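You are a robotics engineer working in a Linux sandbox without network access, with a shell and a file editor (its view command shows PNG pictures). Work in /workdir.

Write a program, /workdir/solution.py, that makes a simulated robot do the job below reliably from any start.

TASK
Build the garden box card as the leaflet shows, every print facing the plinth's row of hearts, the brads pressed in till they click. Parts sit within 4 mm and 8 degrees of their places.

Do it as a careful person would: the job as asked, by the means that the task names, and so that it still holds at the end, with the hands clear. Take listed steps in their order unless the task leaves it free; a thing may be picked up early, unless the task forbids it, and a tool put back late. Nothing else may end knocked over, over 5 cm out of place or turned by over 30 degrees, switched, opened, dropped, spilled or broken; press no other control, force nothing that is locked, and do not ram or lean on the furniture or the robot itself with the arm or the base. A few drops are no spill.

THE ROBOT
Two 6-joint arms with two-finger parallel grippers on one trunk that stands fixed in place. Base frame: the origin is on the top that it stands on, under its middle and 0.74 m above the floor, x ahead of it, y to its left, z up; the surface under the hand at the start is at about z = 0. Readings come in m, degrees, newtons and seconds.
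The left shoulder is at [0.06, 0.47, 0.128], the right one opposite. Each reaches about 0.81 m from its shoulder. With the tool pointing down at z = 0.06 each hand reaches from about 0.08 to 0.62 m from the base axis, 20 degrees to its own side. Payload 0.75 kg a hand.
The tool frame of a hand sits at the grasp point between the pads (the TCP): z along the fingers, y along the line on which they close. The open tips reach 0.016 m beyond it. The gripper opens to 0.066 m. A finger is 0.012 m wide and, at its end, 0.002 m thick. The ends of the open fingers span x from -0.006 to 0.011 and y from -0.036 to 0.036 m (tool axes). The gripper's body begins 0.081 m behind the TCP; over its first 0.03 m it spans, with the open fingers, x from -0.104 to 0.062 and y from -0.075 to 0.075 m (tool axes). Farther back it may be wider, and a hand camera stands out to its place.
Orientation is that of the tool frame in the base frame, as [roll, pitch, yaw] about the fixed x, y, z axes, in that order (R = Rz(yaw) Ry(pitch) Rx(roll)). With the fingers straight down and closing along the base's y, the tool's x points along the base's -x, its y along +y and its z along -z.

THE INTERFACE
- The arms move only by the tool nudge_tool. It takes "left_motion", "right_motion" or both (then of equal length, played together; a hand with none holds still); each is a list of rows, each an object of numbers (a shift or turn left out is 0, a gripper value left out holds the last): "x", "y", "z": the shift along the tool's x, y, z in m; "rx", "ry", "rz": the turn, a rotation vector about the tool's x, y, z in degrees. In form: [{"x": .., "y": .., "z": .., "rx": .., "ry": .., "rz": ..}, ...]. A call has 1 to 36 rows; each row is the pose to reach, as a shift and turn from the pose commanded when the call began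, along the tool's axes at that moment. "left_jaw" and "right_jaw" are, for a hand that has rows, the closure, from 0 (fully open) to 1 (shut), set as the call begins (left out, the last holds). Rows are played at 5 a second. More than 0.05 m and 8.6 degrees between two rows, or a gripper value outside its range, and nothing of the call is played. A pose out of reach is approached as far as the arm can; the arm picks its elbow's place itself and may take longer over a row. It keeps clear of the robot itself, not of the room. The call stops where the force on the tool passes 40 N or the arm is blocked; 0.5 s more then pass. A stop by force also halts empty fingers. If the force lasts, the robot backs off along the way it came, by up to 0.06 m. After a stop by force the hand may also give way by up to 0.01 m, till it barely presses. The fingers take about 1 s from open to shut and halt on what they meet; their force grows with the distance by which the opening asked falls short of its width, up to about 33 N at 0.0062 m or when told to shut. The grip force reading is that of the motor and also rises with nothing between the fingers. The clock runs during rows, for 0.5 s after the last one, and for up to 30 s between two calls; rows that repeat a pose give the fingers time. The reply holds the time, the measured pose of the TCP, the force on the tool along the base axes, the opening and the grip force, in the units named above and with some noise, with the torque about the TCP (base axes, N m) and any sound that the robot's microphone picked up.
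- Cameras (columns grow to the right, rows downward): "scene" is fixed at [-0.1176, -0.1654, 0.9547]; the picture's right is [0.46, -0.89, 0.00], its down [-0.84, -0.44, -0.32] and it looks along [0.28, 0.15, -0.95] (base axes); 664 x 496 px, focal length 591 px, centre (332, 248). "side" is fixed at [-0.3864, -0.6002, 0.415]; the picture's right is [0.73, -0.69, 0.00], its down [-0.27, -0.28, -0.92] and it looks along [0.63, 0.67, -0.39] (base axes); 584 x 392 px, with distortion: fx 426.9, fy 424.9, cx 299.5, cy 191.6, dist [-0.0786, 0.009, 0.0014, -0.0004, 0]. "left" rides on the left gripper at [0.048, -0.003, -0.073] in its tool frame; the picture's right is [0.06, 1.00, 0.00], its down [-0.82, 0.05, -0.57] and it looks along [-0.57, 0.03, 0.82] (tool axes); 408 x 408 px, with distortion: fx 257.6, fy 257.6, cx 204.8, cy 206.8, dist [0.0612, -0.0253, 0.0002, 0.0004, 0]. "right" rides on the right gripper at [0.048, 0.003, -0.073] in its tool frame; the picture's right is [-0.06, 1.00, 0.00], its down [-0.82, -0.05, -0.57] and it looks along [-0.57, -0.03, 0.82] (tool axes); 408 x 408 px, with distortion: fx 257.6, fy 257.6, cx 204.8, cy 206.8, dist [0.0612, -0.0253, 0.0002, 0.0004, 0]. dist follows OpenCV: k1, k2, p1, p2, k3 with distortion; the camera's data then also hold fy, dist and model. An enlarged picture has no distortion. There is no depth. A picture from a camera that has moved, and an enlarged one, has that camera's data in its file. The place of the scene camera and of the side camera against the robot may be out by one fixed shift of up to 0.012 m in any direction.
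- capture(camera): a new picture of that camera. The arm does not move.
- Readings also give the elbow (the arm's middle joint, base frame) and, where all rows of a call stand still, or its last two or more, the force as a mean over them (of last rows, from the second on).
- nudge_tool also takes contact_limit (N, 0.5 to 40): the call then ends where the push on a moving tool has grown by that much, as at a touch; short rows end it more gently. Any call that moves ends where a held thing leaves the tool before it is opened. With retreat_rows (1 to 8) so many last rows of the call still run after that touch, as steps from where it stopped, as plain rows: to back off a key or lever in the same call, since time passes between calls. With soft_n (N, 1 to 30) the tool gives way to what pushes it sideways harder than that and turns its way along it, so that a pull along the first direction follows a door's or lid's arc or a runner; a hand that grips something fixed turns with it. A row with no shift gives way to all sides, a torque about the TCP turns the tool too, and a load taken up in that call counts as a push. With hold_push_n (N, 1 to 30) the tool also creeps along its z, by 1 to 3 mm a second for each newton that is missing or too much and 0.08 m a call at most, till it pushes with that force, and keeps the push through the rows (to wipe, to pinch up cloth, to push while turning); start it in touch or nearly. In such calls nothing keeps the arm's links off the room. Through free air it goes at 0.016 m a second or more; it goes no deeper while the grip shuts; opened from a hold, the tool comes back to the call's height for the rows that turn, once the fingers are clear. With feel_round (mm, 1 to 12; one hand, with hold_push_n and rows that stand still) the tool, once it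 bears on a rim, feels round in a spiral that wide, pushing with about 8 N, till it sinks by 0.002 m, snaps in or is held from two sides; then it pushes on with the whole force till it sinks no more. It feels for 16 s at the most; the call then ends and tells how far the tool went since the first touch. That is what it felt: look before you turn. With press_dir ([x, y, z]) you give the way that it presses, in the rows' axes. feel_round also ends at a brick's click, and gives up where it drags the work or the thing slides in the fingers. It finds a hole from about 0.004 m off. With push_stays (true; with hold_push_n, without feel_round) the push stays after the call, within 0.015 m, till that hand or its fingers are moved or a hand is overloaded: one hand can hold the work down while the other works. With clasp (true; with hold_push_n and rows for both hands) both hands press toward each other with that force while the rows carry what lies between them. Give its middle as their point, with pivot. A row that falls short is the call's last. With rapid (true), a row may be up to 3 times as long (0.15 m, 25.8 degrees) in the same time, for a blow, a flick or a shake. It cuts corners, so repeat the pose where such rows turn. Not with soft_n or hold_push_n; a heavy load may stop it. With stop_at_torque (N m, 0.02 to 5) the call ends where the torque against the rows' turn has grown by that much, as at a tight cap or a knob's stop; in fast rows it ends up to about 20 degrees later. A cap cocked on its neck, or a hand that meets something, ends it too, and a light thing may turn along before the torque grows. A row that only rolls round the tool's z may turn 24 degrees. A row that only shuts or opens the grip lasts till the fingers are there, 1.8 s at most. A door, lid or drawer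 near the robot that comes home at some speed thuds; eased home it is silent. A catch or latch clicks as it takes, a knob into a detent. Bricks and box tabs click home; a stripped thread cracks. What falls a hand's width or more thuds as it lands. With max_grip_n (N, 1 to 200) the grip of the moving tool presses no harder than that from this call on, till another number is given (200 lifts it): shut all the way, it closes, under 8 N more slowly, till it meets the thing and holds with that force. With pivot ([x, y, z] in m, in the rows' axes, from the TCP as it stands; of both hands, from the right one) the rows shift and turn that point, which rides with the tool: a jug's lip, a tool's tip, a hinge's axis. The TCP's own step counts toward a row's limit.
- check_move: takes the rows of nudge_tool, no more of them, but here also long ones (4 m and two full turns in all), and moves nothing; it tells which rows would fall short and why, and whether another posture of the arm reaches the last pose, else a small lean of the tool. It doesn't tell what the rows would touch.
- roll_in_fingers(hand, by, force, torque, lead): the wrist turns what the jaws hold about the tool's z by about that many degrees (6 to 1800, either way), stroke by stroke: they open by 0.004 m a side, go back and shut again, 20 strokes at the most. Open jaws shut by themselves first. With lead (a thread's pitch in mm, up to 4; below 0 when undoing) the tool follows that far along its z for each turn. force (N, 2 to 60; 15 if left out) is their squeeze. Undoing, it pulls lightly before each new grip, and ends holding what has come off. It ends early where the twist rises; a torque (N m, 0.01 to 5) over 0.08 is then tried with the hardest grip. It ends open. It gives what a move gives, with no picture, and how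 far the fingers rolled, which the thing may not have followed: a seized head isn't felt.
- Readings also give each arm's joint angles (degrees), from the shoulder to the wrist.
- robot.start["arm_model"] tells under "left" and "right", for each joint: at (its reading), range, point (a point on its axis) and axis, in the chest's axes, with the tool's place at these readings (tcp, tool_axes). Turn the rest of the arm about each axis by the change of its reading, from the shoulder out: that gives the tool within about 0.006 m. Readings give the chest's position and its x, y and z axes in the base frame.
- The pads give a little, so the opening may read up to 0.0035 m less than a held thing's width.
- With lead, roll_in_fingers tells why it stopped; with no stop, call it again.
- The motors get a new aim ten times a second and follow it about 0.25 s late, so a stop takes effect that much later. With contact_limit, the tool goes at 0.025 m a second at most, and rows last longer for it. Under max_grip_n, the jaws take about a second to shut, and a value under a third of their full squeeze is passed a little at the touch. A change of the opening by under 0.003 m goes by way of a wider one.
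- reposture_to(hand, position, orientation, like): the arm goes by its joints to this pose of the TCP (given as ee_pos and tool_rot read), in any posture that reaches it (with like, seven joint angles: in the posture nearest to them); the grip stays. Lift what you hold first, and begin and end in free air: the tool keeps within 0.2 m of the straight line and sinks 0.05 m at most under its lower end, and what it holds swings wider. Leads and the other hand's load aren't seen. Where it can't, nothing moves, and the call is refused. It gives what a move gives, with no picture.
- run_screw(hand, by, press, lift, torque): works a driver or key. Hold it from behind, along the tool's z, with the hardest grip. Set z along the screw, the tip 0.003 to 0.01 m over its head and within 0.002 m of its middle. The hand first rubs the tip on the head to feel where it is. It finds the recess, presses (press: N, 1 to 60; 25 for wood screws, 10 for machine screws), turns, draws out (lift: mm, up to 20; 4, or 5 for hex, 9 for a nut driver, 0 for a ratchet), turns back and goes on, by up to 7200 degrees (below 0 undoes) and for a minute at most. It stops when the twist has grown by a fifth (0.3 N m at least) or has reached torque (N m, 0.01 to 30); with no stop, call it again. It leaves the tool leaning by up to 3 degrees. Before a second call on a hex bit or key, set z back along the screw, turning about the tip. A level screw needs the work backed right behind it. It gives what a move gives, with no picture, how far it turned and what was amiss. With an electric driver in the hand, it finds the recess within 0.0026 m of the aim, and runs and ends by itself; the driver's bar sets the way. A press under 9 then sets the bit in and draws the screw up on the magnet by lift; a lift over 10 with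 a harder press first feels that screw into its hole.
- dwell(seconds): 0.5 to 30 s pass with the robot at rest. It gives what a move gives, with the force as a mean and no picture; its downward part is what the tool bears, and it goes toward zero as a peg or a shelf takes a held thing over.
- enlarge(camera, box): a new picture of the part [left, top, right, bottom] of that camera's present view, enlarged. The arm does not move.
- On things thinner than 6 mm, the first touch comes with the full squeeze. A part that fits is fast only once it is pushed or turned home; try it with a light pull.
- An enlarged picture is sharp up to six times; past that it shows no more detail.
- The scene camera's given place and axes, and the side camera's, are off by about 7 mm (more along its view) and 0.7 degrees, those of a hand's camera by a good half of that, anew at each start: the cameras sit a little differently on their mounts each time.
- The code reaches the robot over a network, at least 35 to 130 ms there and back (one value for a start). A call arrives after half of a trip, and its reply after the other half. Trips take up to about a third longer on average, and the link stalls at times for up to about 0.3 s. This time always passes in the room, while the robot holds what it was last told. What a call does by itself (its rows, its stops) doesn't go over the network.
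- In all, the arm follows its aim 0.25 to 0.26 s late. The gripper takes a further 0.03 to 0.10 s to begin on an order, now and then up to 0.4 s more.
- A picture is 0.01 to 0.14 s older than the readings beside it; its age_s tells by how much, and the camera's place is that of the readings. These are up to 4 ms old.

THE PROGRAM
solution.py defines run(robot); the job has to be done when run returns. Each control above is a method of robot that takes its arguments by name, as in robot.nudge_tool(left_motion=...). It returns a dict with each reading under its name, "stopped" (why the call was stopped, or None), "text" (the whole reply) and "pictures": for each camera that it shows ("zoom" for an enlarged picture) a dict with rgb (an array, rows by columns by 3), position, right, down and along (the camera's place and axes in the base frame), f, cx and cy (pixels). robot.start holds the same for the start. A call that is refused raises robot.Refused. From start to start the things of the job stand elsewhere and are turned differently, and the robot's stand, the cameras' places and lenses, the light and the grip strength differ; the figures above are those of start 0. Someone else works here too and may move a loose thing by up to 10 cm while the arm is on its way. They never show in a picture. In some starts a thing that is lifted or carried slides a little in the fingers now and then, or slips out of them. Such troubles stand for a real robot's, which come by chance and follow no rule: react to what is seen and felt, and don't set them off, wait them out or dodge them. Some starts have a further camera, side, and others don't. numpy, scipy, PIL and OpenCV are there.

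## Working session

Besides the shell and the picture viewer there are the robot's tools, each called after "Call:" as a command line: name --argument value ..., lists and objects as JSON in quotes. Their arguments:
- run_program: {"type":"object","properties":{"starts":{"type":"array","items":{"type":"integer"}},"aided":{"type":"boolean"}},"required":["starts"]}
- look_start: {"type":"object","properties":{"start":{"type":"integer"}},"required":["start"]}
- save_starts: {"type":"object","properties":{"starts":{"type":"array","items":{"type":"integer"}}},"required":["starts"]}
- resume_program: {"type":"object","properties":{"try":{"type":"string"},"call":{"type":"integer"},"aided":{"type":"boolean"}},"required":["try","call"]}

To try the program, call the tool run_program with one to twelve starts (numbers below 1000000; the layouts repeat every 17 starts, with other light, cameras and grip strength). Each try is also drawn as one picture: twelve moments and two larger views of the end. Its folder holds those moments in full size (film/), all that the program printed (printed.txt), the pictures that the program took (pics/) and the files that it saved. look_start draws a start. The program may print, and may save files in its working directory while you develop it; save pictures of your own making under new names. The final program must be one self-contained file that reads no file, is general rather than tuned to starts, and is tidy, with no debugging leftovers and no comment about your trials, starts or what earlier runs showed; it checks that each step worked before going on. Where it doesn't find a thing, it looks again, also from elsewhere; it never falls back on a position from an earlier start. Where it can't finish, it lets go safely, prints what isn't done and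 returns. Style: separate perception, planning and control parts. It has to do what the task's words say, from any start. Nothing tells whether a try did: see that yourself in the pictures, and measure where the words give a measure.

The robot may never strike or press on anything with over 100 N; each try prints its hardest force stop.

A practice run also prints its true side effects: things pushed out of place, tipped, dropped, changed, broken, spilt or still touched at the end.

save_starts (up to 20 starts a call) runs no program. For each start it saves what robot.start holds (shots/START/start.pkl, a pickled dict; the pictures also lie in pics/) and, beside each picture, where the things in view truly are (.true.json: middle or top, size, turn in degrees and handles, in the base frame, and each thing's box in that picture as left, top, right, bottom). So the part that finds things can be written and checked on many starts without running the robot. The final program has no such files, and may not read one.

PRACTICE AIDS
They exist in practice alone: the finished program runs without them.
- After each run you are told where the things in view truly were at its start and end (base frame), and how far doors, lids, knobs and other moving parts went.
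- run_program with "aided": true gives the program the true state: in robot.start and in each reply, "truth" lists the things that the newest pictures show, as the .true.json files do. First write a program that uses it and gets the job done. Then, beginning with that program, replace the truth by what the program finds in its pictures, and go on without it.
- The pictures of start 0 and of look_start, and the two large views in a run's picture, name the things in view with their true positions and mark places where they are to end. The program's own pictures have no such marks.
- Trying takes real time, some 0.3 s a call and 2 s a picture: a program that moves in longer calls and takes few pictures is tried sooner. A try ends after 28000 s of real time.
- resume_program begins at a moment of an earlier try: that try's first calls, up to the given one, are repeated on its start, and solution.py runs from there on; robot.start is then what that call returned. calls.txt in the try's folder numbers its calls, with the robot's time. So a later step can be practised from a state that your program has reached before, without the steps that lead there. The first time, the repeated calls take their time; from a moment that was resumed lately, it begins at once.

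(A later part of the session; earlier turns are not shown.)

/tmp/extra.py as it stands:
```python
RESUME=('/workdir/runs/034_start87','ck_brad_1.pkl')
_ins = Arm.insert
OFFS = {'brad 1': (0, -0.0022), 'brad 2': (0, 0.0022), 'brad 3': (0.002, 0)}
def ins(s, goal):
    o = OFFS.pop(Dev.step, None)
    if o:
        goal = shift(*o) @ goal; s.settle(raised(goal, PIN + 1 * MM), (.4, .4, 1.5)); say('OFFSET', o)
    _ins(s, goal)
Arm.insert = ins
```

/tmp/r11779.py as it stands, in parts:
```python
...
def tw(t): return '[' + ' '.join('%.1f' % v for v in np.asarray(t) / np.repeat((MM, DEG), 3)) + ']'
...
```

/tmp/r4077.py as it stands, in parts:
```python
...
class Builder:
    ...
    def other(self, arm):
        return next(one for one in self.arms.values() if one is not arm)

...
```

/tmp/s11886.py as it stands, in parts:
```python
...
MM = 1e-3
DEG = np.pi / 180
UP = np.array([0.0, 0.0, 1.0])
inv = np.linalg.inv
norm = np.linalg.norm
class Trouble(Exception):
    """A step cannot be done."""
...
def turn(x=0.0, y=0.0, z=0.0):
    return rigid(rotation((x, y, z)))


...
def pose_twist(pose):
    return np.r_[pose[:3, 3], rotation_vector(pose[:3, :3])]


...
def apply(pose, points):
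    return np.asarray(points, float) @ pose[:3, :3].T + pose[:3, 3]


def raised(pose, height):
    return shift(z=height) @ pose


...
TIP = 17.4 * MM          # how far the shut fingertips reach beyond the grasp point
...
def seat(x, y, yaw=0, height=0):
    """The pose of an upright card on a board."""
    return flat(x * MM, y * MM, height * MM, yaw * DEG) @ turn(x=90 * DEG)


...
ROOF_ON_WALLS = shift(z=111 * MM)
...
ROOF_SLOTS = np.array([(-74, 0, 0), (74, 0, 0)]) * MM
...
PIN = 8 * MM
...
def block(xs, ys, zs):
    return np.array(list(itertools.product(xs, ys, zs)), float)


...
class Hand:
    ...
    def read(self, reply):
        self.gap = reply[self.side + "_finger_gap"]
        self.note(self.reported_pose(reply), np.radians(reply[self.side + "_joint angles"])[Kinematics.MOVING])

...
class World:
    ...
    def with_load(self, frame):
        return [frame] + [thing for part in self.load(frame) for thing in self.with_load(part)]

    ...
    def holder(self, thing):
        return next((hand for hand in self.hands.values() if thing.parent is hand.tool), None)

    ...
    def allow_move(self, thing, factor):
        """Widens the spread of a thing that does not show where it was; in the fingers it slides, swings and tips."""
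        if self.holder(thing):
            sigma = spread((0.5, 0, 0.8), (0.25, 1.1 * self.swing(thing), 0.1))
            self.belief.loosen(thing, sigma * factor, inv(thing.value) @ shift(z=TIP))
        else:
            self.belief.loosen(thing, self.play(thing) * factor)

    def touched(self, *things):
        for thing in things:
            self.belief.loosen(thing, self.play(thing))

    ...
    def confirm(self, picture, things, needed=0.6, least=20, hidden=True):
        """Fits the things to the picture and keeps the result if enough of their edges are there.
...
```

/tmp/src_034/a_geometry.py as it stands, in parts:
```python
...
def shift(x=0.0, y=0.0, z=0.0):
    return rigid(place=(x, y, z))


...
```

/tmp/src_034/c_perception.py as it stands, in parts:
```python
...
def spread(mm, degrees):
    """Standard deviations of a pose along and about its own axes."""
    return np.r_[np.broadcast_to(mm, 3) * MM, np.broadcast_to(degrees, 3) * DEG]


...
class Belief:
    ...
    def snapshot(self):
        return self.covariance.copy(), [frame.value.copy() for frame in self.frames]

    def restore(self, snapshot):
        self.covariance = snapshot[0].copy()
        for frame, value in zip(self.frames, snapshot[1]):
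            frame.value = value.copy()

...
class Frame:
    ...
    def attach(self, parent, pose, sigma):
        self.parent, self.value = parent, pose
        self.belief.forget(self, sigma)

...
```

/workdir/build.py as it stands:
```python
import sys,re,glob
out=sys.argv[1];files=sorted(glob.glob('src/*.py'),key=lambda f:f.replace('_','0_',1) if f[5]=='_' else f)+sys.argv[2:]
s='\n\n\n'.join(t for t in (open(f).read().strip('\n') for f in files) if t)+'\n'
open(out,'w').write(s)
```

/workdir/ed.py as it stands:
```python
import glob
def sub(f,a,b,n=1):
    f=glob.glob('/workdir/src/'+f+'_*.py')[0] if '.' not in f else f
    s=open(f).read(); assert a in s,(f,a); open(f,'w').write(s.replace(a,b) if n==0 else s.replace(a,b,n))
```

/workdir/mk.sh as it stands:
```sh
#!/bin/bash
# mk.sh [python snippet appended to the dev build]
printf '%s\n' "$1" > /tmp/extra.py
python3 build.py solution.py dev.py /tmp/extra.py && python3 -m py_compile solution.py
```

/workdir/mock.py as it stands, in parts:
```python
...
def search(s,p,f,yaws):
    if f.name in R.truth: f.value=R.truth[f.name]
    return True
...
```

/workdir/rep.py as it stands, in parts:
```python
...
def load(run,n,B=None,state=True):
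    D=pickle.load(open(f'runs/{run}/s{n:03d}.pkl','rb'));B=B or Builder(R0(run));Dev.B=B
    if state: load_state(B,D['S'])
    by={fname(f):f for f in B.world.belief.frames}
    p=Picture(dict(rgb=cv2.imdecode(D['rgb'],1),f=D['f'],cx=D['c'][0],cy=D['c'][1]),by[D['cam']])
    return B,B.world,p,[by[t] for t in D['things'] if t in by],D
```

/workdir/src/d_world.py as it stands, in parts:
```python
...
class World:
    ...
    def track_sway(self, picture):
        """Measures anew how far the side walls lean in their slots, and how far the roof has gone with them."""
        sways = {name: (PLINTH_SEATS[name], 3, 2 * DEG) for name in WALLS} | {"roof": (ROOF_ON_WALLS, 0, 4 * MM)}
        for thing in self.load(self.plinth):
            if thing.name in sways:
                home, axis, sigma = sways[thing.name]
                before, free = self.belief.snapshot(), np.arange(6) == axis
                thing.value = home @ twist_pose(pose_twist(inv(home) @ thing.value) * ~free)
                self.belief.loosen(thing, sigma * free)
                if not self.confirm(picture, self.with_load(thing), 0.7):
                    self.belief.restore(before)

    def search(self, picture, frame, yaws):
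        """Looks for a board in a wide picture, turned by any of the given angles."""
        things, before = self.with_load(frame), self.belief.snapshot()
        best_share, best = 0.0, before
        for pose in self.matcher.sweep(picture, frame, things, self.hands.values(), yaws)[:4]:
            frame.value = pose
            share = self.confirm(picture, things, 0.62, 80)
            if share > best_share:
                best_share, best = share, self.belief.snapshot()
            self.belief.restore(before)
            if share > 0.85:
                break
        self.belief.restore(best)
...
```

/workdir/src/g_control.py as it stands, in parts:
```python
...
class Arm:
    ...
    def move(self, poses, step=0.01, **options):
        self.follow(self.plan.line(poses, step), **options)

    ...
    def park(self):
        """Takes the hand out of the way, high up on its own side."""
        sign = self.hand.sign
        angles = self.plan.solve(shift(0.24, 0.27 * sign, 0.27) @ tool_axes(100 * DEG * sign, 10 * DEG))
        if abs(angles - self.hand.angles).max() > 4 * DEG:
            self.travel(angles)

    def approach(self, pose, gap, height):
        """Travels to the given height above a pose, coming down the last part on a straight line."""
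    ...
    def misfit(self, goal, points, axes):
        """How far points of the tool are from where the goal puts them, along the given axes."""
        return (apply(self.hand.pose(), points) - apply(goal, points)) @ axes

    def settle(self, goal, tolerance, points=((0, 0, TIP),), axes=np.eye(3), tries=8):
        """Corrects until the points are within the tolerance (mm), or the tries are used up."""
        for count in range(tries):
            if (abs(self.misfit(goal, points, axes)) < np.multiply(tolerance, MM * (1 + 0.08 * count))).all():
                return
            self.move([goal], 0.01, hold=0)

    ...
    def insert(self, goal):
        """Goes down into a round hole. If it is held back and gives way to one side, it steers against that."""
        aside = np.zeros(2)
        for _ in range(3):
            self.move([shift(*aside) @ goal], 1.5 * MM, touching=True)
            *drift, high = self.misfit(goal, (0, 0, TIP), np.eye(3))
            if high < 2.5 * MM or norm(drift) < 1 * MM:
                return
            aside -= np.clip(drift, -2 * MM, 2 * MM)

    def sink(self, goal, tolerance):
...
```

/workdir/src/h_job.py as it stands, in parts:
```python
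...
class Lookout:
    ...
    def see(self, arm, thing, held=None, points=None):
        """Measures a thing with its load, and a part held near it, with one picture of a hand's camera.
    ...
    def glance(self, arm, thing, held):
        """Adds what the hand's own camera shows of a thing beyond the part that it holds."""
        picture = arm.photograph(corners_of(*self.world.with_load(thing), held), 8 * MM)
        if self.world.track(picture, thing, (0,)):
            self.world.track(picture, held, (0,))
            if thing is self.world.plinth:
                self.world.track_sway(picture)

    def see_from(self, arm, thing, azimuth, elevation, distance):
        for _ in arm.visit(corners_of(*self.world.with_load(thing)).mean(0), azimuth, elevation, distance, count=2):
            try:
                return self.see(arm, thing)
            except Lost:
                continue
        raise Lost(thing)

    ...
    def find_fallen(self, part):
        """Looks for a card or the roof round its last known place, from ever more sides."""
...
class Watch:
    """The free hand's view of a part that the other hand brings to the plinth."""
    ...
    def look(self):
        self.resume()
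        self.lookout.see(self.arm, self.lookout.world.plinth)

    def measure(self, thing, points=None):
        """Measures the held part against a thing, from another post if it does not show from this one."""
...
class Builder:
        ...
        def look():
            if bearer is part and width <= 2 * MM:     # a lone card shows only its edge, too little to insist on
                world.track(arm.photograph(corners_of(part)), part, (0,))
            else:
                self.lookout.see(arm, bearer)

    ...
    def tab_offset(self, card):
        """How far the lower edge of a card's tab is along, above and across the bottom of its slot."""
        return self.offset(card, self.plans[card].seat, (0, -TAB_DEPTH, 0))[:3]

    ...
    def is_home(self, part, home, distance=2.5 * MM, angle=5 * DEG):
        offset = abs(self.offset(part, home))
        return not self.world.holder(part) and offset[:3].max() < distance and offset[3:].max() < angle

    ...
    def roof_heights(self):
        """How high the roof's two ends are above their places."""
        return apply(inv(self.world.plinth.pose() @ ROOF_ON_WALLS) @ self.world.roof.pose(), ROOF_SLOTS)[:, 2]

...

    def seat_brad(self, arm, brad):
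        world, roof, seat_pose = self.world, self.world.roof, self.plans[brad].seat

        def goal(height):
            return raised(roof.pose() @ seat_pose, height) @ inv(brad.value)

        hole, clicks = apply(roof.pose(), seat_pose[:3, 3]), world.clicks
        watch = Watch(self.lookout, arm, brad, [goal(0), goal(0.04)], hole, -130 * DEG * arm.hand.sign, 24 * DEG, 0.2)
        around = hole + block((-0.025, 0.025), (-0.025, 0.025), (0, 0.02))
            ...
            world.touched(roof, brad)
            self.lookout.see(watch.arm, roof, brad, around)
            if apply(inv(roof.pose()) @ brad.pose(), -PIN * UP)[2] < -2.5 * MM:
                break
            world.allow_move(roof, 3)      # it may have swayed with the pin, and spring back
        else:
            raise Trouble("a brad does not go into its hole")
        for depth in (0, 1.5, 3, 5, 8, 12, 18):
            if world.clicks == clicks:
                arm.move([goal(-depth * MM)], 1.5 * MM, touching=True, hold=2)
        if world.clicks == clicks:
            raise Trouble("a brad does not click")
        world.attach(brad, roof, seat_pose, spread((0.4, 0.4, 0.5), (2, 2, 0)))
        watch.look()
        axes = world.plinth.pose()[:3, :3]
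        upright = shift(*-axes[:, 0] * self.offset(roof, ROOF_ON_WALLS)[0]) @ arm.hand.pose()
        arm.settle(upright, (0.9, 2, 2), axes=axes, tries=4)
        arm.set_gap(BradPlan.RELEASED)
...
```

View /tmp/t.png

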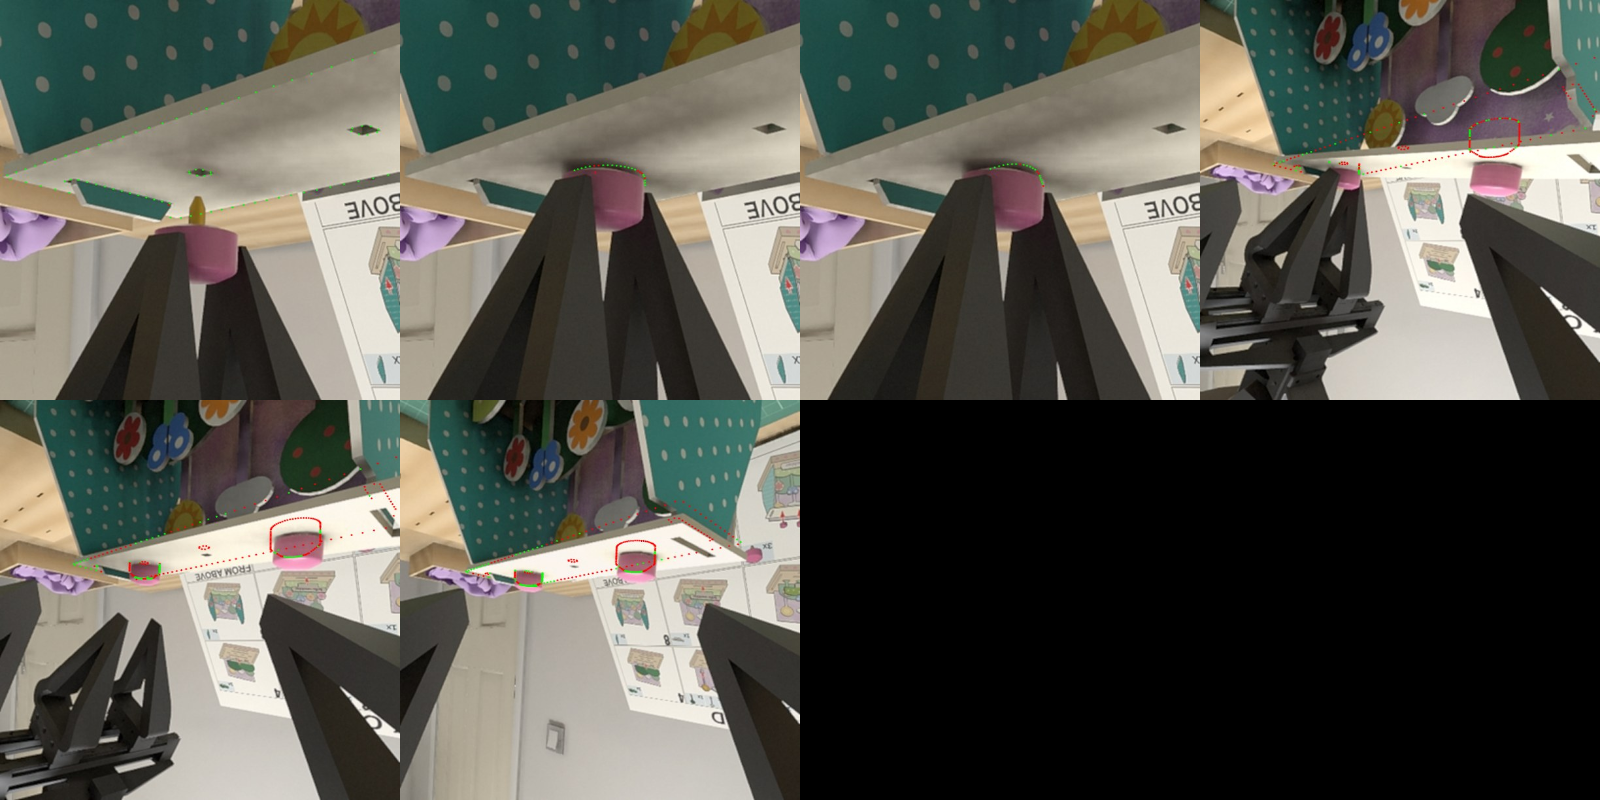

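```bash
cd /workdir && grep -n -i "wall\|ROOF" src/b_models.py | cut -c1-170; cat why.py rep.py | head -60; grep -c "" runs/03[45]*/log.txt | head -3; grep -h "\-> roof FAIL" runs/027*/log.txt runs/034*/log.txt | wc -l
```

```text
109:def wall_card():
131:    "right wall": wall_card(),
132:    "left wall": wall_card(),
150:    "left wall": seat(-74, 0, -90), "right wall": seat(74, 0, 90),
154:             "sky": seat(0, 21, 0, 2), "left wall": seat(0, 63, 0, 2), "right wall": seat(0, 105, 0, 2)},
159:ROOF_ON_RACK = shift(0, -36 * MM, 13 * MM)
160:ROOF_ON_WALLS = shift(z=111 * MM)
161:WALLS = ("left wall", "right wall")
162:ROOF_SLOTS = np.array([(-74, 0, 0), (74, 0, 0)]) * MM
197:def roof_shape():
exec(open('rep.py').read())
def why(o,q):
    pose,links=o.links(o.hand,q);P=np.r_[apply(pose,o.points),links];out=abs(P@o.turns+o.shifts)-o.halves;D=norm(np.maximum(out,0),axis=2)+np.minimum(out.max(2),0);D[:,-7:]-=.04
    r=[]
    for b in np.argsort(D.min(1))[:3]:
        p=D[b].argmin(); r.append(f'box {b} {(o.halves[b,0]*2e3).round()} d {D[b,p]*1e3:.1f} at {P[p].round(3)} tool {(apply(inv(pose),P[p])*1e3).round()}')
    return '\n   '.join(r)
import sys,os,pickle
os.system('python3 build.py /tmp/r%d.py dev.py'%os.getpid());exec(compile(open('/tmp/r%d.py'%os.getpid()).read(),'/tmp/r%d.py'%os.getpid(),'exec'))
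from sheet import sheet
Dev.quiet=True;Dev.out=sys.stdout
class R0:
    Refused=Exception
    def __init__(s,run): s.start=pickle.load(open(f'runs/{run}/start.pkl','rb'))
def load(run,n,B=None,state=True):
    D=pickle.load(open(f'runs/{run}/s{n:03d}.pkl','rb'));B=B or Builder(R0(run));Dev.B=B
    if state: load_state(B,D['S'])
    by={fname(f):f for f in B.world.belief.frames}
    p=Picture(dict(rgb=cv2.imdecode(D['rgb'],1),f=D['f'],cx=D['c'][0],cy=D['c'][1]),by[D['cam']])
    return B,B.world,p,[by[t] for t in D['things'] if t in by],D
runs/034_start100/log.txt:595
runs/034_start101/log.txt:619
runs/034_start102/log.txt:640
13
```

```bash
cd /workdir && sed -n 105,120p src/b_models.py; sed -n 195,225p src/b_models.py; grep -H "\-> roof FAIL" runs/027*/log.txt runs/034*/log.txt | cut -c1-130; grep -n "def loosen" -A14 src/c_perception.py src/a_geometry.py; grep -n "def attach" -A12 src/c_perception.py src/a_geometry.py
```

```text
def round_head(stem, height, radius):
    return stalk(stem, oval(0, height, radius, start=-np.degrees(np.arccos(stem / radius)), end=88))


def wall_card():
    card = Card(92, mirrored([(58, 0), (58, 40), (28, 108), (14, 108), (14, 112.5), (11, 116)]))
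    for row, column, facing in itertools.product(range(0, 16, 3), range(-3, 4), (1, -1)):
        x, y = column * 12, 8 + row * 6
        if (row + column) % 2 == 0 and abs(x) < 54 - max(0, y - 40) * 0.44:
            card.add_rim(oval(x, y, 1.7, start=-22.5, end=337.5), facing, facing, 2.7, kind=Shape.PRINTED)
    return card


CARDS = {
    "sky": Card(100, mirrored([(66, 0), (66, 104)]), plain_tab=False),
    "tree": round_head(5, 66, 21),


def roof_shape():
    shape = board(168, 52, 3, 4)
    for x in (-74, 74):
        shape.add_rim(rectangle(x, 0, 4, 29.4), 0, hole=True, spacing=2.5)
    for x in BRAD_HOLES:
        shape.add_rim(rectangle(x / MM, 0, 4.4, 4.4), 0, hole=True, spacing=2.2)
    return shape


# Radius and height of a brad's rings, from the pin's tip to the top of the head.
BRAD_RINGS = np.array([(0, -8), (0.8, -8), (1.7, -4.5), (1.7, 0), (9, 0), (9, 7.5), (5.8, 10), (0, 10)])
PIN = 8 * MM


def brad_shape(count=60):
    """A brad; its origin is the middle of the head's underside, and the pin points along -z."""
    shape = Shape(oval(0, 0, 9), 8, 10)
    angles = np.arange(count) * 2 * np.pi / count
    outward, before, after = (np.c_[np.cos(angles + a), np.sin(angles + a), 0 * angles]
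                              for a in np.array([0, -1, 1]) * np.pi / count)
    bands = np.diff(BRAD_RINGS, axis=0)
    for k, ((radius, z), (widening, rise)) in enumerate(zip(BRAD_RINGS, bands)):
        if radius > 2:
            below = bands[k - 1, 1] * outward - bands[k - 1, 0] * UP
            shape.add(radius * outward + z * UP, np.cross(UP, outward), outward, unit(below),
                      unit(rise * outward - widening * UP), Shape.SMOOTH)
        for part in np.linspace(0, 1, int(rise / 0.55) + 1, endpoint=False)[1:6 if z < 0 else None]:
            shape.add((radius + part * widening) * outward + (z + part * rise) * UP,
                      unit(widening * outward + rise * UP), outward, unit(rise * before - widening * UP),
runs/027_start54/log.txt: 468   see 170 left -> roof FAIL roo103:0.71 rel [-0.0 -0.0 -0.0 0.0 -0.0 0.0] own [0.0 0.0 0.0 -0.0 -0.0
runs/027_start54/log.txt: 468   see 171 left -> roof FAIL roo108:0.61 rel [-0.0 -0.0 -0.0 0.0 -0.0 0.0] own [0.0 0.0 0.0 -0.0 -0.0
runs/027_start54/log.txt: 553   see 226 left -> roof FAIL roo110:0.42 bra94:0.77 bra29:0.72 rel [0.0 0.0 0.0 -0.0 0.0 -0.0] own [0
runs/027_start58/log.txt: 602   see 239 left -> roof FAIL roo85:0.33 bra44:0.23 bra57:0.25 rel [0.0 0.0 0.0 -0.0 -0.0 -0.0] own [0
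runs/027_start64/log.txt: 526   see 199 left -> roof FAIL roo73:0.44 bra20:1.00 rel [-0.0 0.0 -0.0 -0.0 -0.0 0.0] own [-0.0 0.0 0.
runs/027_start66/log.txt: 579   see 221 left -> roof FAIL roo60:0.17 bra72:0.44 rel [-0.0 0.0 -0.0 0.0 0.0 0.0] own [0.0 0.0 -0.0 
runs/027_start72/log.txt: 618   see 258 left -> roof FAIL roo104:0.53 bra40:0.90 bra94:0.47 bra43:0.74 rel [-0.0 0.0 0.0 -0.0 0.0 
runs/034_start101/log.txt: 633   see 261 left -> roof FAIL roo105:0.40 bra34:0.56 bra80:0.44 bra38:0.89 rel [-0.0 0.0 0.0 -0.0 -0.
runs/034_start106/log.txt: 548   see 220 left -> roof FAIL roo134:0.38 bra21:0.86 rel [0.0 -0.0 0.0 -0.0 0.0 0.0] own [0.0 0.0 0.0
runs/034_start78/log.txt: 728   see 270 right -> roof FAIL roo103:0.66 bra94:0.78 bra92:0.41 bra27:0.93 rel [0.0 -0.0 0.0 0.0 -0.0
runs/034_start88/log.txt: 645   see 266 left -> roof FAIL roo124:0.35 bra82:0.30 bra30:0.90 rel [-0.0 0.0 0.0 0.0 0.0 0.0] own [-0
runs/034_start92/log.txt: 566   see 258 left -> roof FAIL roo111:0.51 bra34:0.50 bra29:0.55 rel [-0.0 0.0 -0.0 0.0 0.0 -0.0] own [
runs/034_start98/log.txt: 535   see 223 left -> roof FAIL roo123:0.36 bra29:0.93 rel [-0.0 0.0 0.0 0.0 0.0 -0.0] own [-0.0 0.0 0.0
src/c_perception.py:30:    def loosen(self, frame, sigma, about=np.eye(4)):
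src/c_perception.py-31-        """Adds to a frame's spread, along and about the axes of the pose `about` in it."""
src/c_perception.py-32-        moves = adjoint(about) * sigma
src/c_perception.py-33-        self.covariance[frame.rows, frame.rows] += moves @ moves.T
src/c_perception.py-34-
src/c_perception.py-35-    def forget(self, frame, sigma, keep=0.0):
src/c_perception.py-36-        self.covariance[frame.rows] *= keep
src/c_perception.py-37-        self.covariance[:, frame.rows] *= keep
src/c_perception.py-38-        self.loosen(frame, sigma * np.sqrt(1 - keep ** 2))
src/c_perception.py-39-
src/c_perception.py-40-    def root(self):
src/c_perception.py-41-        values, vectors = np.linalg.eigh(self.covariance)
src/c_perception.py-42-        return (vectors * np.sqrt(np.maximum(values, 0)))[:, values > 1e-13]
src/c_perception.py-43-
src/c_perception.py-44-    def snapshot(self):
src/c_perception.py:64:    def attach(self, parent, pose, sigma):
src/c_perception.py-65-        self.parent, self.value = parent, pose
src/c_perception.py-66-        self.belief.forget(self, sigma)
src/c_perception.py-67-
src/c_perception.py-68-    def correct(self, change):
src/c_perception.py-69-        if change.any():
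src/c_perception.py-70-            self.value = self.value @ twist_pose(change)
src/c_perception.py-71-
src/c_perception.py-72-    def pose(self):
src/c_perception.py-73-        return self.parent.pose() @ self.value if self.parent else self.value
src/c_perception.py-74-
src/c_perception.py-75-    def sensitivity(self):
src/c_perception.py-76-        """How the frame moves in the base frame (a twist about its origin) with each estimate."""
```

```bash
cd /workdir && PYTHONPATH=. python3 - <<'E'
from ed import sub
import re
s=open('src/h_job.py').read()
a=s.index('    def seat_brad(self, arm, brad):'); b=s.index('        if world.clicks == clicks:\n            raise')
new='''    def brad_goal(self, brad, height):
        return raised(self.world.roof.pose() @ self.plans[brad].seat, height) @ inv(brad.value)

    def try_hole(self, arm, brad, watch):
        """Lines the pin up above its hole and brings it down; tells whether it is both felt and seen to be in.

        The roof sways under the pin, so nothing else is learnt from that picture.
        """
        world, roof = self.world, self.world.roof
        around = apply(roof.pose(), self.plans[brad].seat[:3, 3]) + block((-0.025, 0.025), (-0.025, 0.025), (0, 0.02))
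        arm.move([self.brad_goal(brad, PIN + 5 * MM)], 3 * MM, touching=True)
        watch.measure(roof, around)
        arm.settle(self.brad_goal(brad, PIN + 3 * MM), (0.5, 0.5, 1.5), apply(brad.value, [-PIN * UP]))
        short = arm.insert(self.brad_goal(brad, 2 * MM))
        world.touched(roof, brad)
        before = world.belief.snapshot()
        self.lookout.see(watch.arm, roof, brad, around)
        depth = -apply(inv(roof.pose()) @ brad.pose(), -PIN * UP)[2]
        world.belief.restore(before)
        return short < 3.5 * MM and depth > 2.5 * MM

    def seat_brad(self, arm, brad):
        world, roof, seat_pose, clicks = self.world, self.world.roof, self.plans[brad].seat, self.world.clicks
        watch = Watch(self.lookout, arm, brad, [self.brad_goal(brad, 0), self.brad_goal(brad, 0.04)],
                      apply(roof.pose(), seat_pose[:3, 3]), -130 * DEG * arm.hand.sign, 24 * DEG, 0.2)
        arm.approach(self.brad_goal(brad, PIN), None, 0.015)
        self.lookout.glance(arm, roof, brad)
        for _ in range(8):
            if self.try_hole(arm, brad, watch) or world.clicks > clicks:
                break
            world.allow_move(roof, 2)
        else:
            raise Trouble("a brad does not go into its hole")
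        for depth in (0, 1.5, 3, 5, 8, 12, 18):
            if world.clicks == clicks:
                arm.move([self.brad_goal(brad, -depth * MM)], 1.5 * MM, touching=True, hold=2)
'''
open('src/h_job.py','w').write(s[:a]+new+s[b:])
sub('g','''        """Goes down into a round hole. If it is held back and gives way to one side, it steers against that."""
''','''        """Goes down into a hole, steering back if the arm gives way to one side; returns how far it stays short."""
''')
sub('g','''            *drift, high = self.misfit(goal, (0, 0, TIP), np.eye(3))
            if high < 2.5 * MM or norm(drift) < 1 * MM:
                return
            aside -= np.clip(drift, -2 * MM, 2 * MM)
''','''            *drift, short = self.misfit(goal, (0, 0, TIP), np.eye(3))
            if short < 2.5 * MM or norm(drift) < 1 * MM:
                break
            aside -= np.clip(drift, -2 * MM, 2 * MM)
        return short
''')
sub('d','''                if not self.confirm(picture, self.with_load(thing), 0.7):
                    self.belief.restore(before)
''','''                if not self.confirm(picture, self.with_load(thing), 0.7):
                    self.belief.restore(before)
                    if thing is self.roof:
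                        self.track_ends(picture)

    def track_ends(self, picture):
        """Finds out whether each end of the roof is down on its wall, or rides on top of the tab."""
        before = self.belief.snapshot()
        for left, right in itertools.product((0, 8 * MM), repeat=2):
            pose = raised(ROOF_ON_WALLS, (left + right) / 2) @ turn(y=(left - right) / np.ptp(ROOF_SLOTS))
            self.roof.attach(self.plinth, pose, spread((4, 1.5, 0.7), (0.7, 0.4, 1)))
            if self.confirm(picture, self.with_load(self.roof), 0.8, 80):
                return
            self.belief.restore(before)
''')
E
sed -n 44,56p src/c_perception.py
cat > ends.py <<'E'
exec(open('rep.py').read())
import subprocess,re
for l in subprocess.getoutput('grep -H "\\-> roof FAIL" runs/027*/log.txt runs/034*/log.txt runs/035*/log.txt; grep -H "\\-> roof FAIL" runs/036*/log.txt | head -3').split('\n'):
    run=l.split('/')[1]; n=int(re.search(r'see (\d+)',l).group(1))
    if not os.path.exists(f'runs/{run}/s{n:03d}.pkl'): continue
    B,W,p,things,D=load(run,n)
    if W.roof.parent is not W.plinth: continue
    print(run,n); W.track_ends(p); print('   =>',tw(pose_twist(inv(ROOF_ON_WALLS)@W.roof.value)))
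E
python3 ends.py 2>&1 | cut -c1-150
```

```text
    def snapshot(self):
        return self.covariance.copy(), [frame.value.copy() for frame in self.frames]

    def restore(self, snapshot):
        self.covariance = snapshot[0].copy()
        for frame, value in zip(self.frames, snapshot[1]):
            frame.value = value.copy()

    def correct(self, change):
        for frame in self.frames:
            frame.correct(change[frame.rows])


027_start54 226
   0   see 1 left -> roof OK roo110:0.84 bra94:0.94 bra17:1.00 rel [0.5 2.1 0.6 0.9 -0.3 -0.8] own [0.5 2.1 0.6 0.9 -0.3 -0.8] 0.5s
   => [0.5 2.1 0.6 0.9 -0.3 -0.8]
027_start58 239
   0   see 2 left -> roof FAIL roo97:0.73 bra44:0.73 bra53:0.85 rel [0.0 0.0 0.0 0.0 -0.0 -0.0] own [0.0 0.0 0.0 0.0 0.0 0.0] 0.4s
   0   see 3 left -> roof FAIL roo92:0.53 bra44:0.89 bra51:0.82 rel [-0.0 0.0 0.0 0.0 -0.0 0.0] own [-0.0 0.0 0.0 0.0 -0.0 0.0] 0.1s
   0   see 4 left -> roof FAIL roo93:0.17 bra43:0.86 bra39:0.33 rel [0.0 0.0 0.0 -0.0 -0.0 -0.0] own [0.0 0.0 0.0 0.0 0.0 0.0] 0.1s
   0   see 5 left -> roof FAIL roo83:0.27 bra17:0.76 bra31:0.52 rel [-0.0 0.0 0.0 0.0 -0.0 -0.0] own [0.0 0.0 0.0 0.0 0.0 0.0] 0.1s
   => [-0.3 -1.0 -0.2 0.5 -0.0 0.0]
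027_start64 199
   0   see 6 left -> roof OK roo76:0.86 bra18:1.00 rel [-2.0 0.1 1.8 2.9 0.5 -2.6] own [-2.0 0.2 1.7 2.9 0.5 -2.6] 0.4s
   => [-2.0 0.2 1.7 2.9 0.5 -2.6]
027_start66 221
   0   see 7 left -> roof OK roo61:0.92 bra69:0.81 rel [0.9 1.9 0.1 0.3 -0.2 -0.3] own [0.9 1.8 0.1 0.3 -0.2 -0.3] 0.4s
   => [0.9 1.8 0.1 0.3 -0.2 -0.3]
027_start72 258
   0   see 8 left -> roof OK roo113:0.91 bra40:1.00 bra94:0.81 bra40:0.53 rel [-0.3 2.1 -0.0 0.1 0.3 -0.6] own [-0.3 2.1 -0.0 0.1 0.3 -0.6] 0.5s
   => [-0.3 2.1 -0.0 0.1 0.3 -0.6]
034_start101 261
   0   see 9 left -> roof OK roo105:0.88 bra34:1.00 bra79:0.97 bra31:0.61 rel [-1.0 1.1 1.0 1.9 1.2 0.3] own [-1.0 1.1 1.0 1.9 1.2 0.3] 0.5s
   => [-1.0 1.1 1.0 1.9 1.2 0.3]
034_start106 220
   0   see 10 left -> roof OK roo143:0.90 bra18:0.83 rel [0.6 1.0 1.6 -0.1 1.2 -0.9] own [0.6 1.1 1.6 -0.1 1.2 -0.9] 0.4s
   => [0.6 1.1 1.6 -0.1 1.2 -0.9]
034_start78 270
   0   see 11 right -> roof OK roo100:0.87 bra94:0.97 bra91:0.88 bra27:0.93 rel [-1.4 0.6 0.1 0.8 0.8 -0.1] own [-1.4 0.6 0.1 0.8 0.8 -0.1] 0.5s
   => [-1.4 0.6 0.1 0.8 0.8 -0.1]
034_start88 266
   0   see 12 left -> roof OK roo131:0.79 bra94:0.91 bra23:0.74 rel [0.5 1.8 1.4 0.4 1.3 -1.0] own [0.5 1.8 1.3 0.4 1.3 -1.0] 0.4s
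   => [0.5 1.8 1.3 0.4 1.3 -1.0]
034_start92 258
   0   see 13 left -> roof OK roo117:0.95 bra33:0.94 bra26:0.65 rel [0.5 -0.5 0.9 1.5 0.6 0.1] own [0.5 -0.5 0.9 1.5 0.6 0.1] 0.4s
   => [0.5 -0.5 0.9 1.5 0.6 0.1]
034_start98 223
   0   see 14 left -> roof FAIL roo121:0.36 bra30:0.83 rel [0.0 0.0 0.0 0.0 0.0 -0.0] own [0.0 0.0 0.0 0.0 0.0 0.0] 0.4s
   0   see 15 left -> roof FAIL roo120:0.54 rel [-0.0 0.0 -0.0 0.0 0.0 0.0] own [-0.0 0.0 0.0 0.0 -0.0 0.0] 0.1s
   0   see 16 left -> roof OK roo128:0.91 bra13:1.00 rel [-1.0 -2.1 -0.5 -0.1 -0.5 0.3] own [-1.0 -2.1 -0.5 -0.1 -0.5 0.3] 0.1s
   => [-1.1 -2.1 3.5 -0.1 2.6 0.3]
035_start87 19
   0   see 17 right -> roof OK roo124:0.98 bra10:1.00 rel [1.5 -0.9 2.1 1.7 -0.9 0.3] own [1.5 -0.8 2.0 1.6 -0.9 0.3] 0.4s
   => [1.5 -0.8 2.0 1.6 -0.9 0.3]
036_start87 52
   0   see 18 left -> roof FAIL roo121:0.34 bra94:0.34 bra8:1.00 rel [0.0 -0.0 0.0 -0.0 0.0 -0.0] own [0.0 0.0 0.0 0.0 0.0 0.0] 0.5s
   0   see 19 left -> roof FAIL roo114:0.32 bra94:0.23 bra3:1.00 rel [0.0 0.0 0.0 -0.0 0.0 0.0] own [-0.0 0.0 0.0 0.0 -0.0 0.0] 0.2s
   0   see 20 left -> roof FAIL roo123:0.33 bra92:0.54 bra12:1.00 rel [-0.0 0.0 -0.0 0.0 0.0 -0.0] own [0.0 0.0 0.0 0.0 0.0 0.0] 0.2s
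   0   see 21 left -> roof FAIL roo112:0.46 bra92:0.25 bra10:1.00 rel [0.0 0.0 0.0 -0.0 0.0 -0.0] own [0.0 0.0 0.0 0.0 0.0 0.0] 0.2s
   => [0.0 -0.9 0.0 0.3 -0.0 -0.0]
036_start87 56
   0   see 22 left -> roof FAIL roo139:0.78 bra94:0.91 bra58:0.53 rel [0.0 0.0 0.0 -0.0 0.0 -0.0] own [0.0 0.0 0.0 0.0 0.0 0.0] 0.5s
   0   see 23 left -> roof FAIL roo161:0.39 bra94:0.79 bra59:0.80 rel [0.0 -0.0 0.0 0.0 0.0 0.0] own [-0.0 0.0 0.0 0.0 -0.0 0.0] 0.2s
   0   see 24 left -> roof OK roo136:0.82 bra94:0.89 bra56:0.61 rel [-1.9 -1.2 -0.0 0.3 -0.2 -0.4] own [-1.9 -1.2 -0.0 0.2 -0.2 -0.4] 0.2s
   => [-1.9 -1.2 4.1 0.2 2.9 -0.4]
036_start87 63
   0   see 25 left -> roof OK roo148:0.82 bra94:0.85 bra56:0.82 rel [1.2 1.7 2.4 0.4 2.5 -1.4] own [1.2 1.8 2.3 0.4 2.4 -1.5] 0.5s
   => [1.2 1.8 2.3 0.4 2.4 -1.5]
```

```bash
cd /workdir && grep -n "import" build.py src/a_geometry.py | head -20; PYTHONPATH=. python3 - <<'E'
from ed import sub
sub('d','''        before = self.belief.snapshot()
        for left, right in itertools.product((0, 8 * MM), repeat=2):
            pose = raised(ROOF_ON_WALLS, (left + right) / 2) @ turn(y=(left - right) / np.ptp(ROOF_SLOTS))
            self.roof.attach(self.plinth, pose, spread((4, 1.5, 0.7), (0.7, 0.4, 1)))
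            if self.confirm(picture, self.with_load(self.roof), 0.8, 80):
                return
            self.belief.restore(before)
''','''        best_share, best = 0.78, self.belief.snapshot()
        for left, right in itertools.product((0, 8 * MM), repeat=2):
            with self.belief.tentatively():
                pose = raised(ROOF_ON_WALLS, (left + right) / 2) @ turn(y=(left - right) / np.ptp(ROOF_SLOTS))
                self.roof.attach(self.plinth, pose, spread((4, 1.5, 0.5), (0.5, 0.3, 1)))
                share = self.confirm(picture, self.with_load(self.roof), best_share, 80)
                if share:
                    best_share, best = share, self.belief.snapshot()
        self.belief.restore(best)
''')
sub('c','''    def correct(self, change):
        for frame in self.frames:''','''    @contextmanager
    def tentatively(self):
        """Whatever is learnt within is forgotten again afterwards."""
        before = self.snapshot()
        try:
            yield
        finally:
            self.restore(before)

    def correct(self, change):
        for frame in self.frames:''')
sub('a','from contextlib import suppress','from contextlib import contextmanager, suppress')
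sub('h','''        before = world.belief.snapshot()
        watch.measure(plinth)
        offset = self.tab_offset(card)
        world.belief.restore(before)
        return offset
''','''        with world.belief.tentatively():
            watch.measure(plinth)
            return self.tab_offset(card)
''')
sub('h','''        before = world.belief.snapshot()
        self.lookout.see(watch.arm, roof, brad, around)
        depth = -apply(inv(roof.pose()) @ brad.pose(), -PIN * UP)[2]
        world.belief.restore(before)
        return short < 3.5 * MM and depth > 2.5 * MM
''','''        with world.belief.tentatively():
            self.lookout.see(watch.arm, roof, brad, around)
            return short < 3.5 * MM and apply(inv(roof.pose()) @ brad.pose(), -PIN * UP)[2] < -2.5 * MM
''')
sub('h','''        watch.look()
        axes = world.plinth.pose()[:3, :3]
        upright = shift(*-axes[:, 0] * self.offset(roof, ROOF_ON_WALLS)[0]) @ arm.hand.pose()
        arm.settle(upright, (0.9, 2, 2), axes=axes, tries=4)
''','''        with world.belief.tentatively():
            watch.look()
            sway = self.offset(roof, ROOF_ON_WALLS)[0]
        axes = world.plinth.pose()[:3, :3]
        arm.settle(shift(*-axes[:, 0] * sway) @ arm.hand.pose(), (0.9, 2, 2), axes=axes, tries=4)
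''')
sub('h','''            if self.is_home(roof, ROOF_ON_WALLS):
                return
''','''            if self.is_home(roof, ROOF_ON_WALLS) and self.roof_heights().max() < 4 * MM:
                return
''')
E
python3 ends.py 2>&1 | cut -c1-110 | grep -v "FAIL"; grep -n "snapshot" src/*.py
```

```text
build.py:1:import sys,re,glob
src/a_geometry.py:8:import itertools
src/a_geometry.py:9:from contextlib import suppress
src/a_geometry.py:10:from functools import cache, cached_property
src/a_geometry.py:11:from typing import NamedTuple
src/a_geometry.py:13:import cv2
src/a_geometry.py:14:import numpy as np
src/a_geometry.py:15:from scipy.ndimage import gaussian_filter1d
src/a_geometry.py:16:from scipy.sparse.csgraph import dijkstra
src/a_geometry.py:17:from scipy.spatial.transform import Rotation
027_start54 226
   0   see 1 left -> roof OK roo109:0.83 bra94:0.93 bra16:1.00 rel [0.5 2.1 0.5 0.8 -0.2 -0.7] own [0.5 2.1 0.
   => [0.5 2.1 0.5 0.8 -0.2 -0.7]
027_start58 239
   => [-0.3 -1.0 -0.2 0.5 -0.0 0.0]
027_start64 199
   0   see 11 left -> roof OK roo79:0.78 bra18:1.00 rel [-1.5 -0.7 -0.2 0.1 0.0 -0.1] own [-1.5 -0.7 -0.2 0.1 
   => [-1.6 -0.7 3.9 0.1 3.1 -0.1]
027_start66 221
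   0   see 13 left -> roof OK roo61:0.92 bra69:0.83 rel [0.8 1.8 0.1 0.3 -0.2 -0.3] own [0.8 1.8 0.1 0.3 -0.2 
   => [0.8 1.8 0.1 0.3 -0.2 -0.3]
027_start72 258
   0   see 17 left -> roof OK roo113:0.91 bra40:1.00 bra94:0.82 bra40:0.57 rel [-0.2 2.2 -0.1 0.1 0.3 -0.6] ow
   => [-0.2 2.2 -0.1 0.1 0.3 -0.6]
034_start101 261
   0   see 21 left -> roof OK roo105:0.88 bra34:1.00 bra79:0.97 bra32:0.62 rel [-0.8 1.2 0.9 1.8 1.1 0.2] own 
   => [-0.8 1.2 0.9 1.8 1.1 0.2]
034_start106 220
   0   see 25 left -> roof OK roo141:0.87 bra18:0.89 rel [1.3 1.9 1.0 0.2 0.8 -1.3] own [1.3 1.9 1.0 0.2 0.8 -
   0   see 27 left -> roof OK roo144:0.90 bra17:0.94 rel [-1.3 -1.6 -0.7 -0.7 -0.9 0.3] own [-1.3 -1.7 -0.6 -0
   => [-1.3 -1.7 3.4 -0.7 2.2 0.3]
034_start78 270
   0   see 29 right -> roof OK roo100:0.88 bra94:0.95 bra91:0.88 bra26:0.92 rel [-1.0 0.4 0.2 0.7 0.7 -0.2] ow
   => [-1.0 0.4 0.2 0.7 0.7 -0.2]
034_start88 266
   0   see 33 left -> roof OK roo130:0.81 bra94:0.93 bra26:0.73 rel [0.7 2.1 1.2 0.5 1.2 -1.3] own [0.7 2.1 1.
   => [0.7 2.1 1.2 0.5 1.2 -1.3]
034_start92 258
   0   see 37 left -> roof OK roo117:0.95 bra33:0.97 bra26:0.65 rel [0.7 -0.4 0.8 1.4 0.5 -0.0] own [0.7 -0.3 
   => [0.7 -0.3 0.8 1.4 0.5 -0.0]
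034_start98 223
   0   see 43 left -> roof OK roo128:0.91 bra13:1.00 rel [-1.2 -2.4 -0.4 -0.1 -0.5 0.5] own [-1.2 -2.4 -0.4 -0
   => [-1.2 -2.4 3.6 -0.1 2.7 0.5]
035_start87 19
   0   see 45 right -> roof OK roo124:0.97 bra10:1.00 rel [1.0 -0.7 1.6 1.5 -0.7 0.4] own [0.9 -0.6 1.5 1.4 -0
   => [0.9 -0.6 1.5 1.4 -0.7 0.4]
036_start87 52
   => [0.0 -0.9 0.0 0.3 -0.0 -0.0]
036_start87 56
   0   see 55 left -> roof OK roo136:0.83 bra94:0.88 bra56:0.61 rel [-1.9 -1.2 -0.0 0.2 -0.2 -0.4] own [-1.9 -
   => [-1.9 -1.2 4.1 0.2 2.9 -0.4]
036_start87 63
   0   see 59 left -> roof OK roo148:0.88 bra92:0.85 bra55:0.76 rel [-1.2 -0.5 -0.8 0.1 -0.1 -0.4] own [-1.2 -
   => [-1.2 -0.5 3.2 0.1 3.0 -0.4]
src/c_perception.py:44:    def snapshot(self):
src/c_perception.py:47:    def restore(self, snapshot):
src/c_perception.py:48:        self.covariance = snapshot[0].copy()
src/c_perception.py:49:        for frame, value in zip(self.frames, snapshot[1]):
src/c_perception.py:55:        before = self.snapshot()
src/c_perception.py:281:        start, root = belief.snapshot(), belief.root()
src/c_perception.py:313:        start, root = self.belief.snapshot(), self.belief.root()
src/d_world.py:161:        before = self.belief.snapshot()
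src/d_world.py:175:        before = best = self.belief.snapshot()
src/d_world.py:181:                best_share, best = share, self.belief.snapshot()
src/d_world.py:194:                before, free = self.belief.snapshot(), np.arange(6) == axis
src/d_world.py:204:        best_share, best = 0.78, self.belief.snapshot()
src/d_world.py:211:                    best_share, best = share, self.belief.snapshot()
src/d_world.py:216:        things, before = self.with_load(frame), self.belief.snapshot()
src/d_world.py:222:                best_share, best = share, self.belief.snapshot()
```

```bash
cd /workdir && PYTHONPATH=. python3 - <<'E'
from ed import sub
sub('h','''            if self.is_home(roof, ROOF_ON_WALLS) and self.roof_heights().max() < 4 * MM:
                return
            if not world.holder(roof):
                on_walls = roof.parent is world.plinth
                if on_walls:
                    arm.other.park()
                if roof.parent:
                    self.lookout.see_from(arm, roof.parent, -170 * DEG, 58 * DEG, 0.25)
                else:
                    self.lookout.find_fallen(roof)
''','''            if self.roof_sits():
                return
            if not world.holder(roof):
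                on_walls = roof.parent is world.plinth
                if on_walls:
                    arm.other.park()
                if roof.parent:
                    self.lookout.see_from(arm, roof.parent, -170 * DEG, (38 if on_walls else 58) * DEG, 0.25)
                else:
                    self.lookout.find_fallen(roof)
                if self.roof_sits():
                    return
''')
sub('h','''    def watch_roof(self, arm, grip):''','''    def roof_sits(self):
        return self.is_home(self.world.roof, ROOF_ON_WALLS) and self.roof_heights().max() < 4 * MM

    def watch_roof(self, arm, grip):''')
sub('d','spread((4, 1.5, 0.5), (0.5, 0.3, 1))','spread((4, 1, 0.5), (0.5, 0.3, 0.7))')
E
./mk.sh "RESUME=('/workdir/runs/036_start87','ck_brad_3.pkl','again')
def STEPS(B):
    def again():
        B.lookout.see(B.arms['left'], B.world.plinth); B.insist(B.build_roof)
    yield 'again', again
    yield from list(B.steps())[-3:]
"
```

```text
(no output)
```

Call:
resume_program --try "036_start87" --call 605

```text
start 87: the program ran to its end; ended at 1173 s after 74 calls; force stops 0; side effects: none; picture: runs/037_start87/film.png
truly, at the start (base frame, m): slotted plinth middle [0.202, 0.071, 0.009], turned -27.0 degrees; sky panel middle [0.169, 0.311, 0.065], turned -86.0 degrees; tree cut-out middle [0.254, -0.205, 0.057], turned -90.0 degrees; cloud cut-out middle [0.254, -0.275, 0.058], turned -90.0 degrees; sun cut-out middle [0.254, -0.135, 0.062], turned -90.0 degrees; hill strip middle [0.129, 0.308, 0.038], turned -86.0 degrees; pink flower cut-out middle [0.2, -0.231, 0.041], turned -90.0 degrees; orange flower cut-out middle [0.2, -0.283, 0.044], turned -90.0 degrees; butterfly cut-out middle [0.2, -0.179, 0.047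], turned -90.0 degrees; red flower cut-out middle [0.2, -0.127, 0.039], turned -90.0 degrees; meadow strip middle [0.087, 0.305, 0.028], turned -86.0 degrees; hello banner middle [0.045, 0.302, 0.022], turned -86.0 degrees; dotted side wall middle [0.212, 0.314, 0.071], turned -86.0 degrees; dotted side wall middle [0.254, 0.317, 0.071], turned -86.0 degrees; roof strip middle [0.114, -0.205, 0.03], turned -90.0 degrees; pink brad middle [0.082, -0.068, 0.009], turned 167.0 degrees
truly, at the end (base frame, m): slotted plinth middle [0.184, 0.056, 0.009], turned -90.0 degrees; sky panel middle [0.239, 0.056, 0.063], turned -90.0 degrees; tree cut-out middle [0.216, 0.1, 0.055], turned -90.0 degrees; cloud cut-out middle [0.217, 0.056, 0.056], turned -90.0 degrees; sun cut-out middle [0.217, 0.012, 0.06], turned -90.0 degrees; hill strip middle [0.195, 0.056, 0.036], turned -90.0 degrees; pink flower cut-out middle [0.173, 0.108, 0.039], turned -90.0 degrees; orange flower cut-out middle [0.173, 0.073, 0.042], turned -90.0 degrees; butterfly cut-out middle [0.173, 0.04, 0.045], turned -90.0 degrees; red flower cut-out middle [0.173, 0.006, 0.037], turned -90.0 degrees; meadow strip middle [0.151, 0.056, 0.026], turned -90.0 degrees; hello banner middle [0.129, 0.057, 0.02], turned -90.0 degrees; dotted side wall middle [0.184, 0.13, 0.069], turned 180.0 degrees; dotted side wall middle [0.184, -0.018, 0.069], turned 0.0 degrees; roof strip middle [0.183, 0.055, 0.128], turned -90.0 degrees; pink brad middle [0.183, 0.1, 0.131], turned 136.0 degrees
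end 679 1173 267
```

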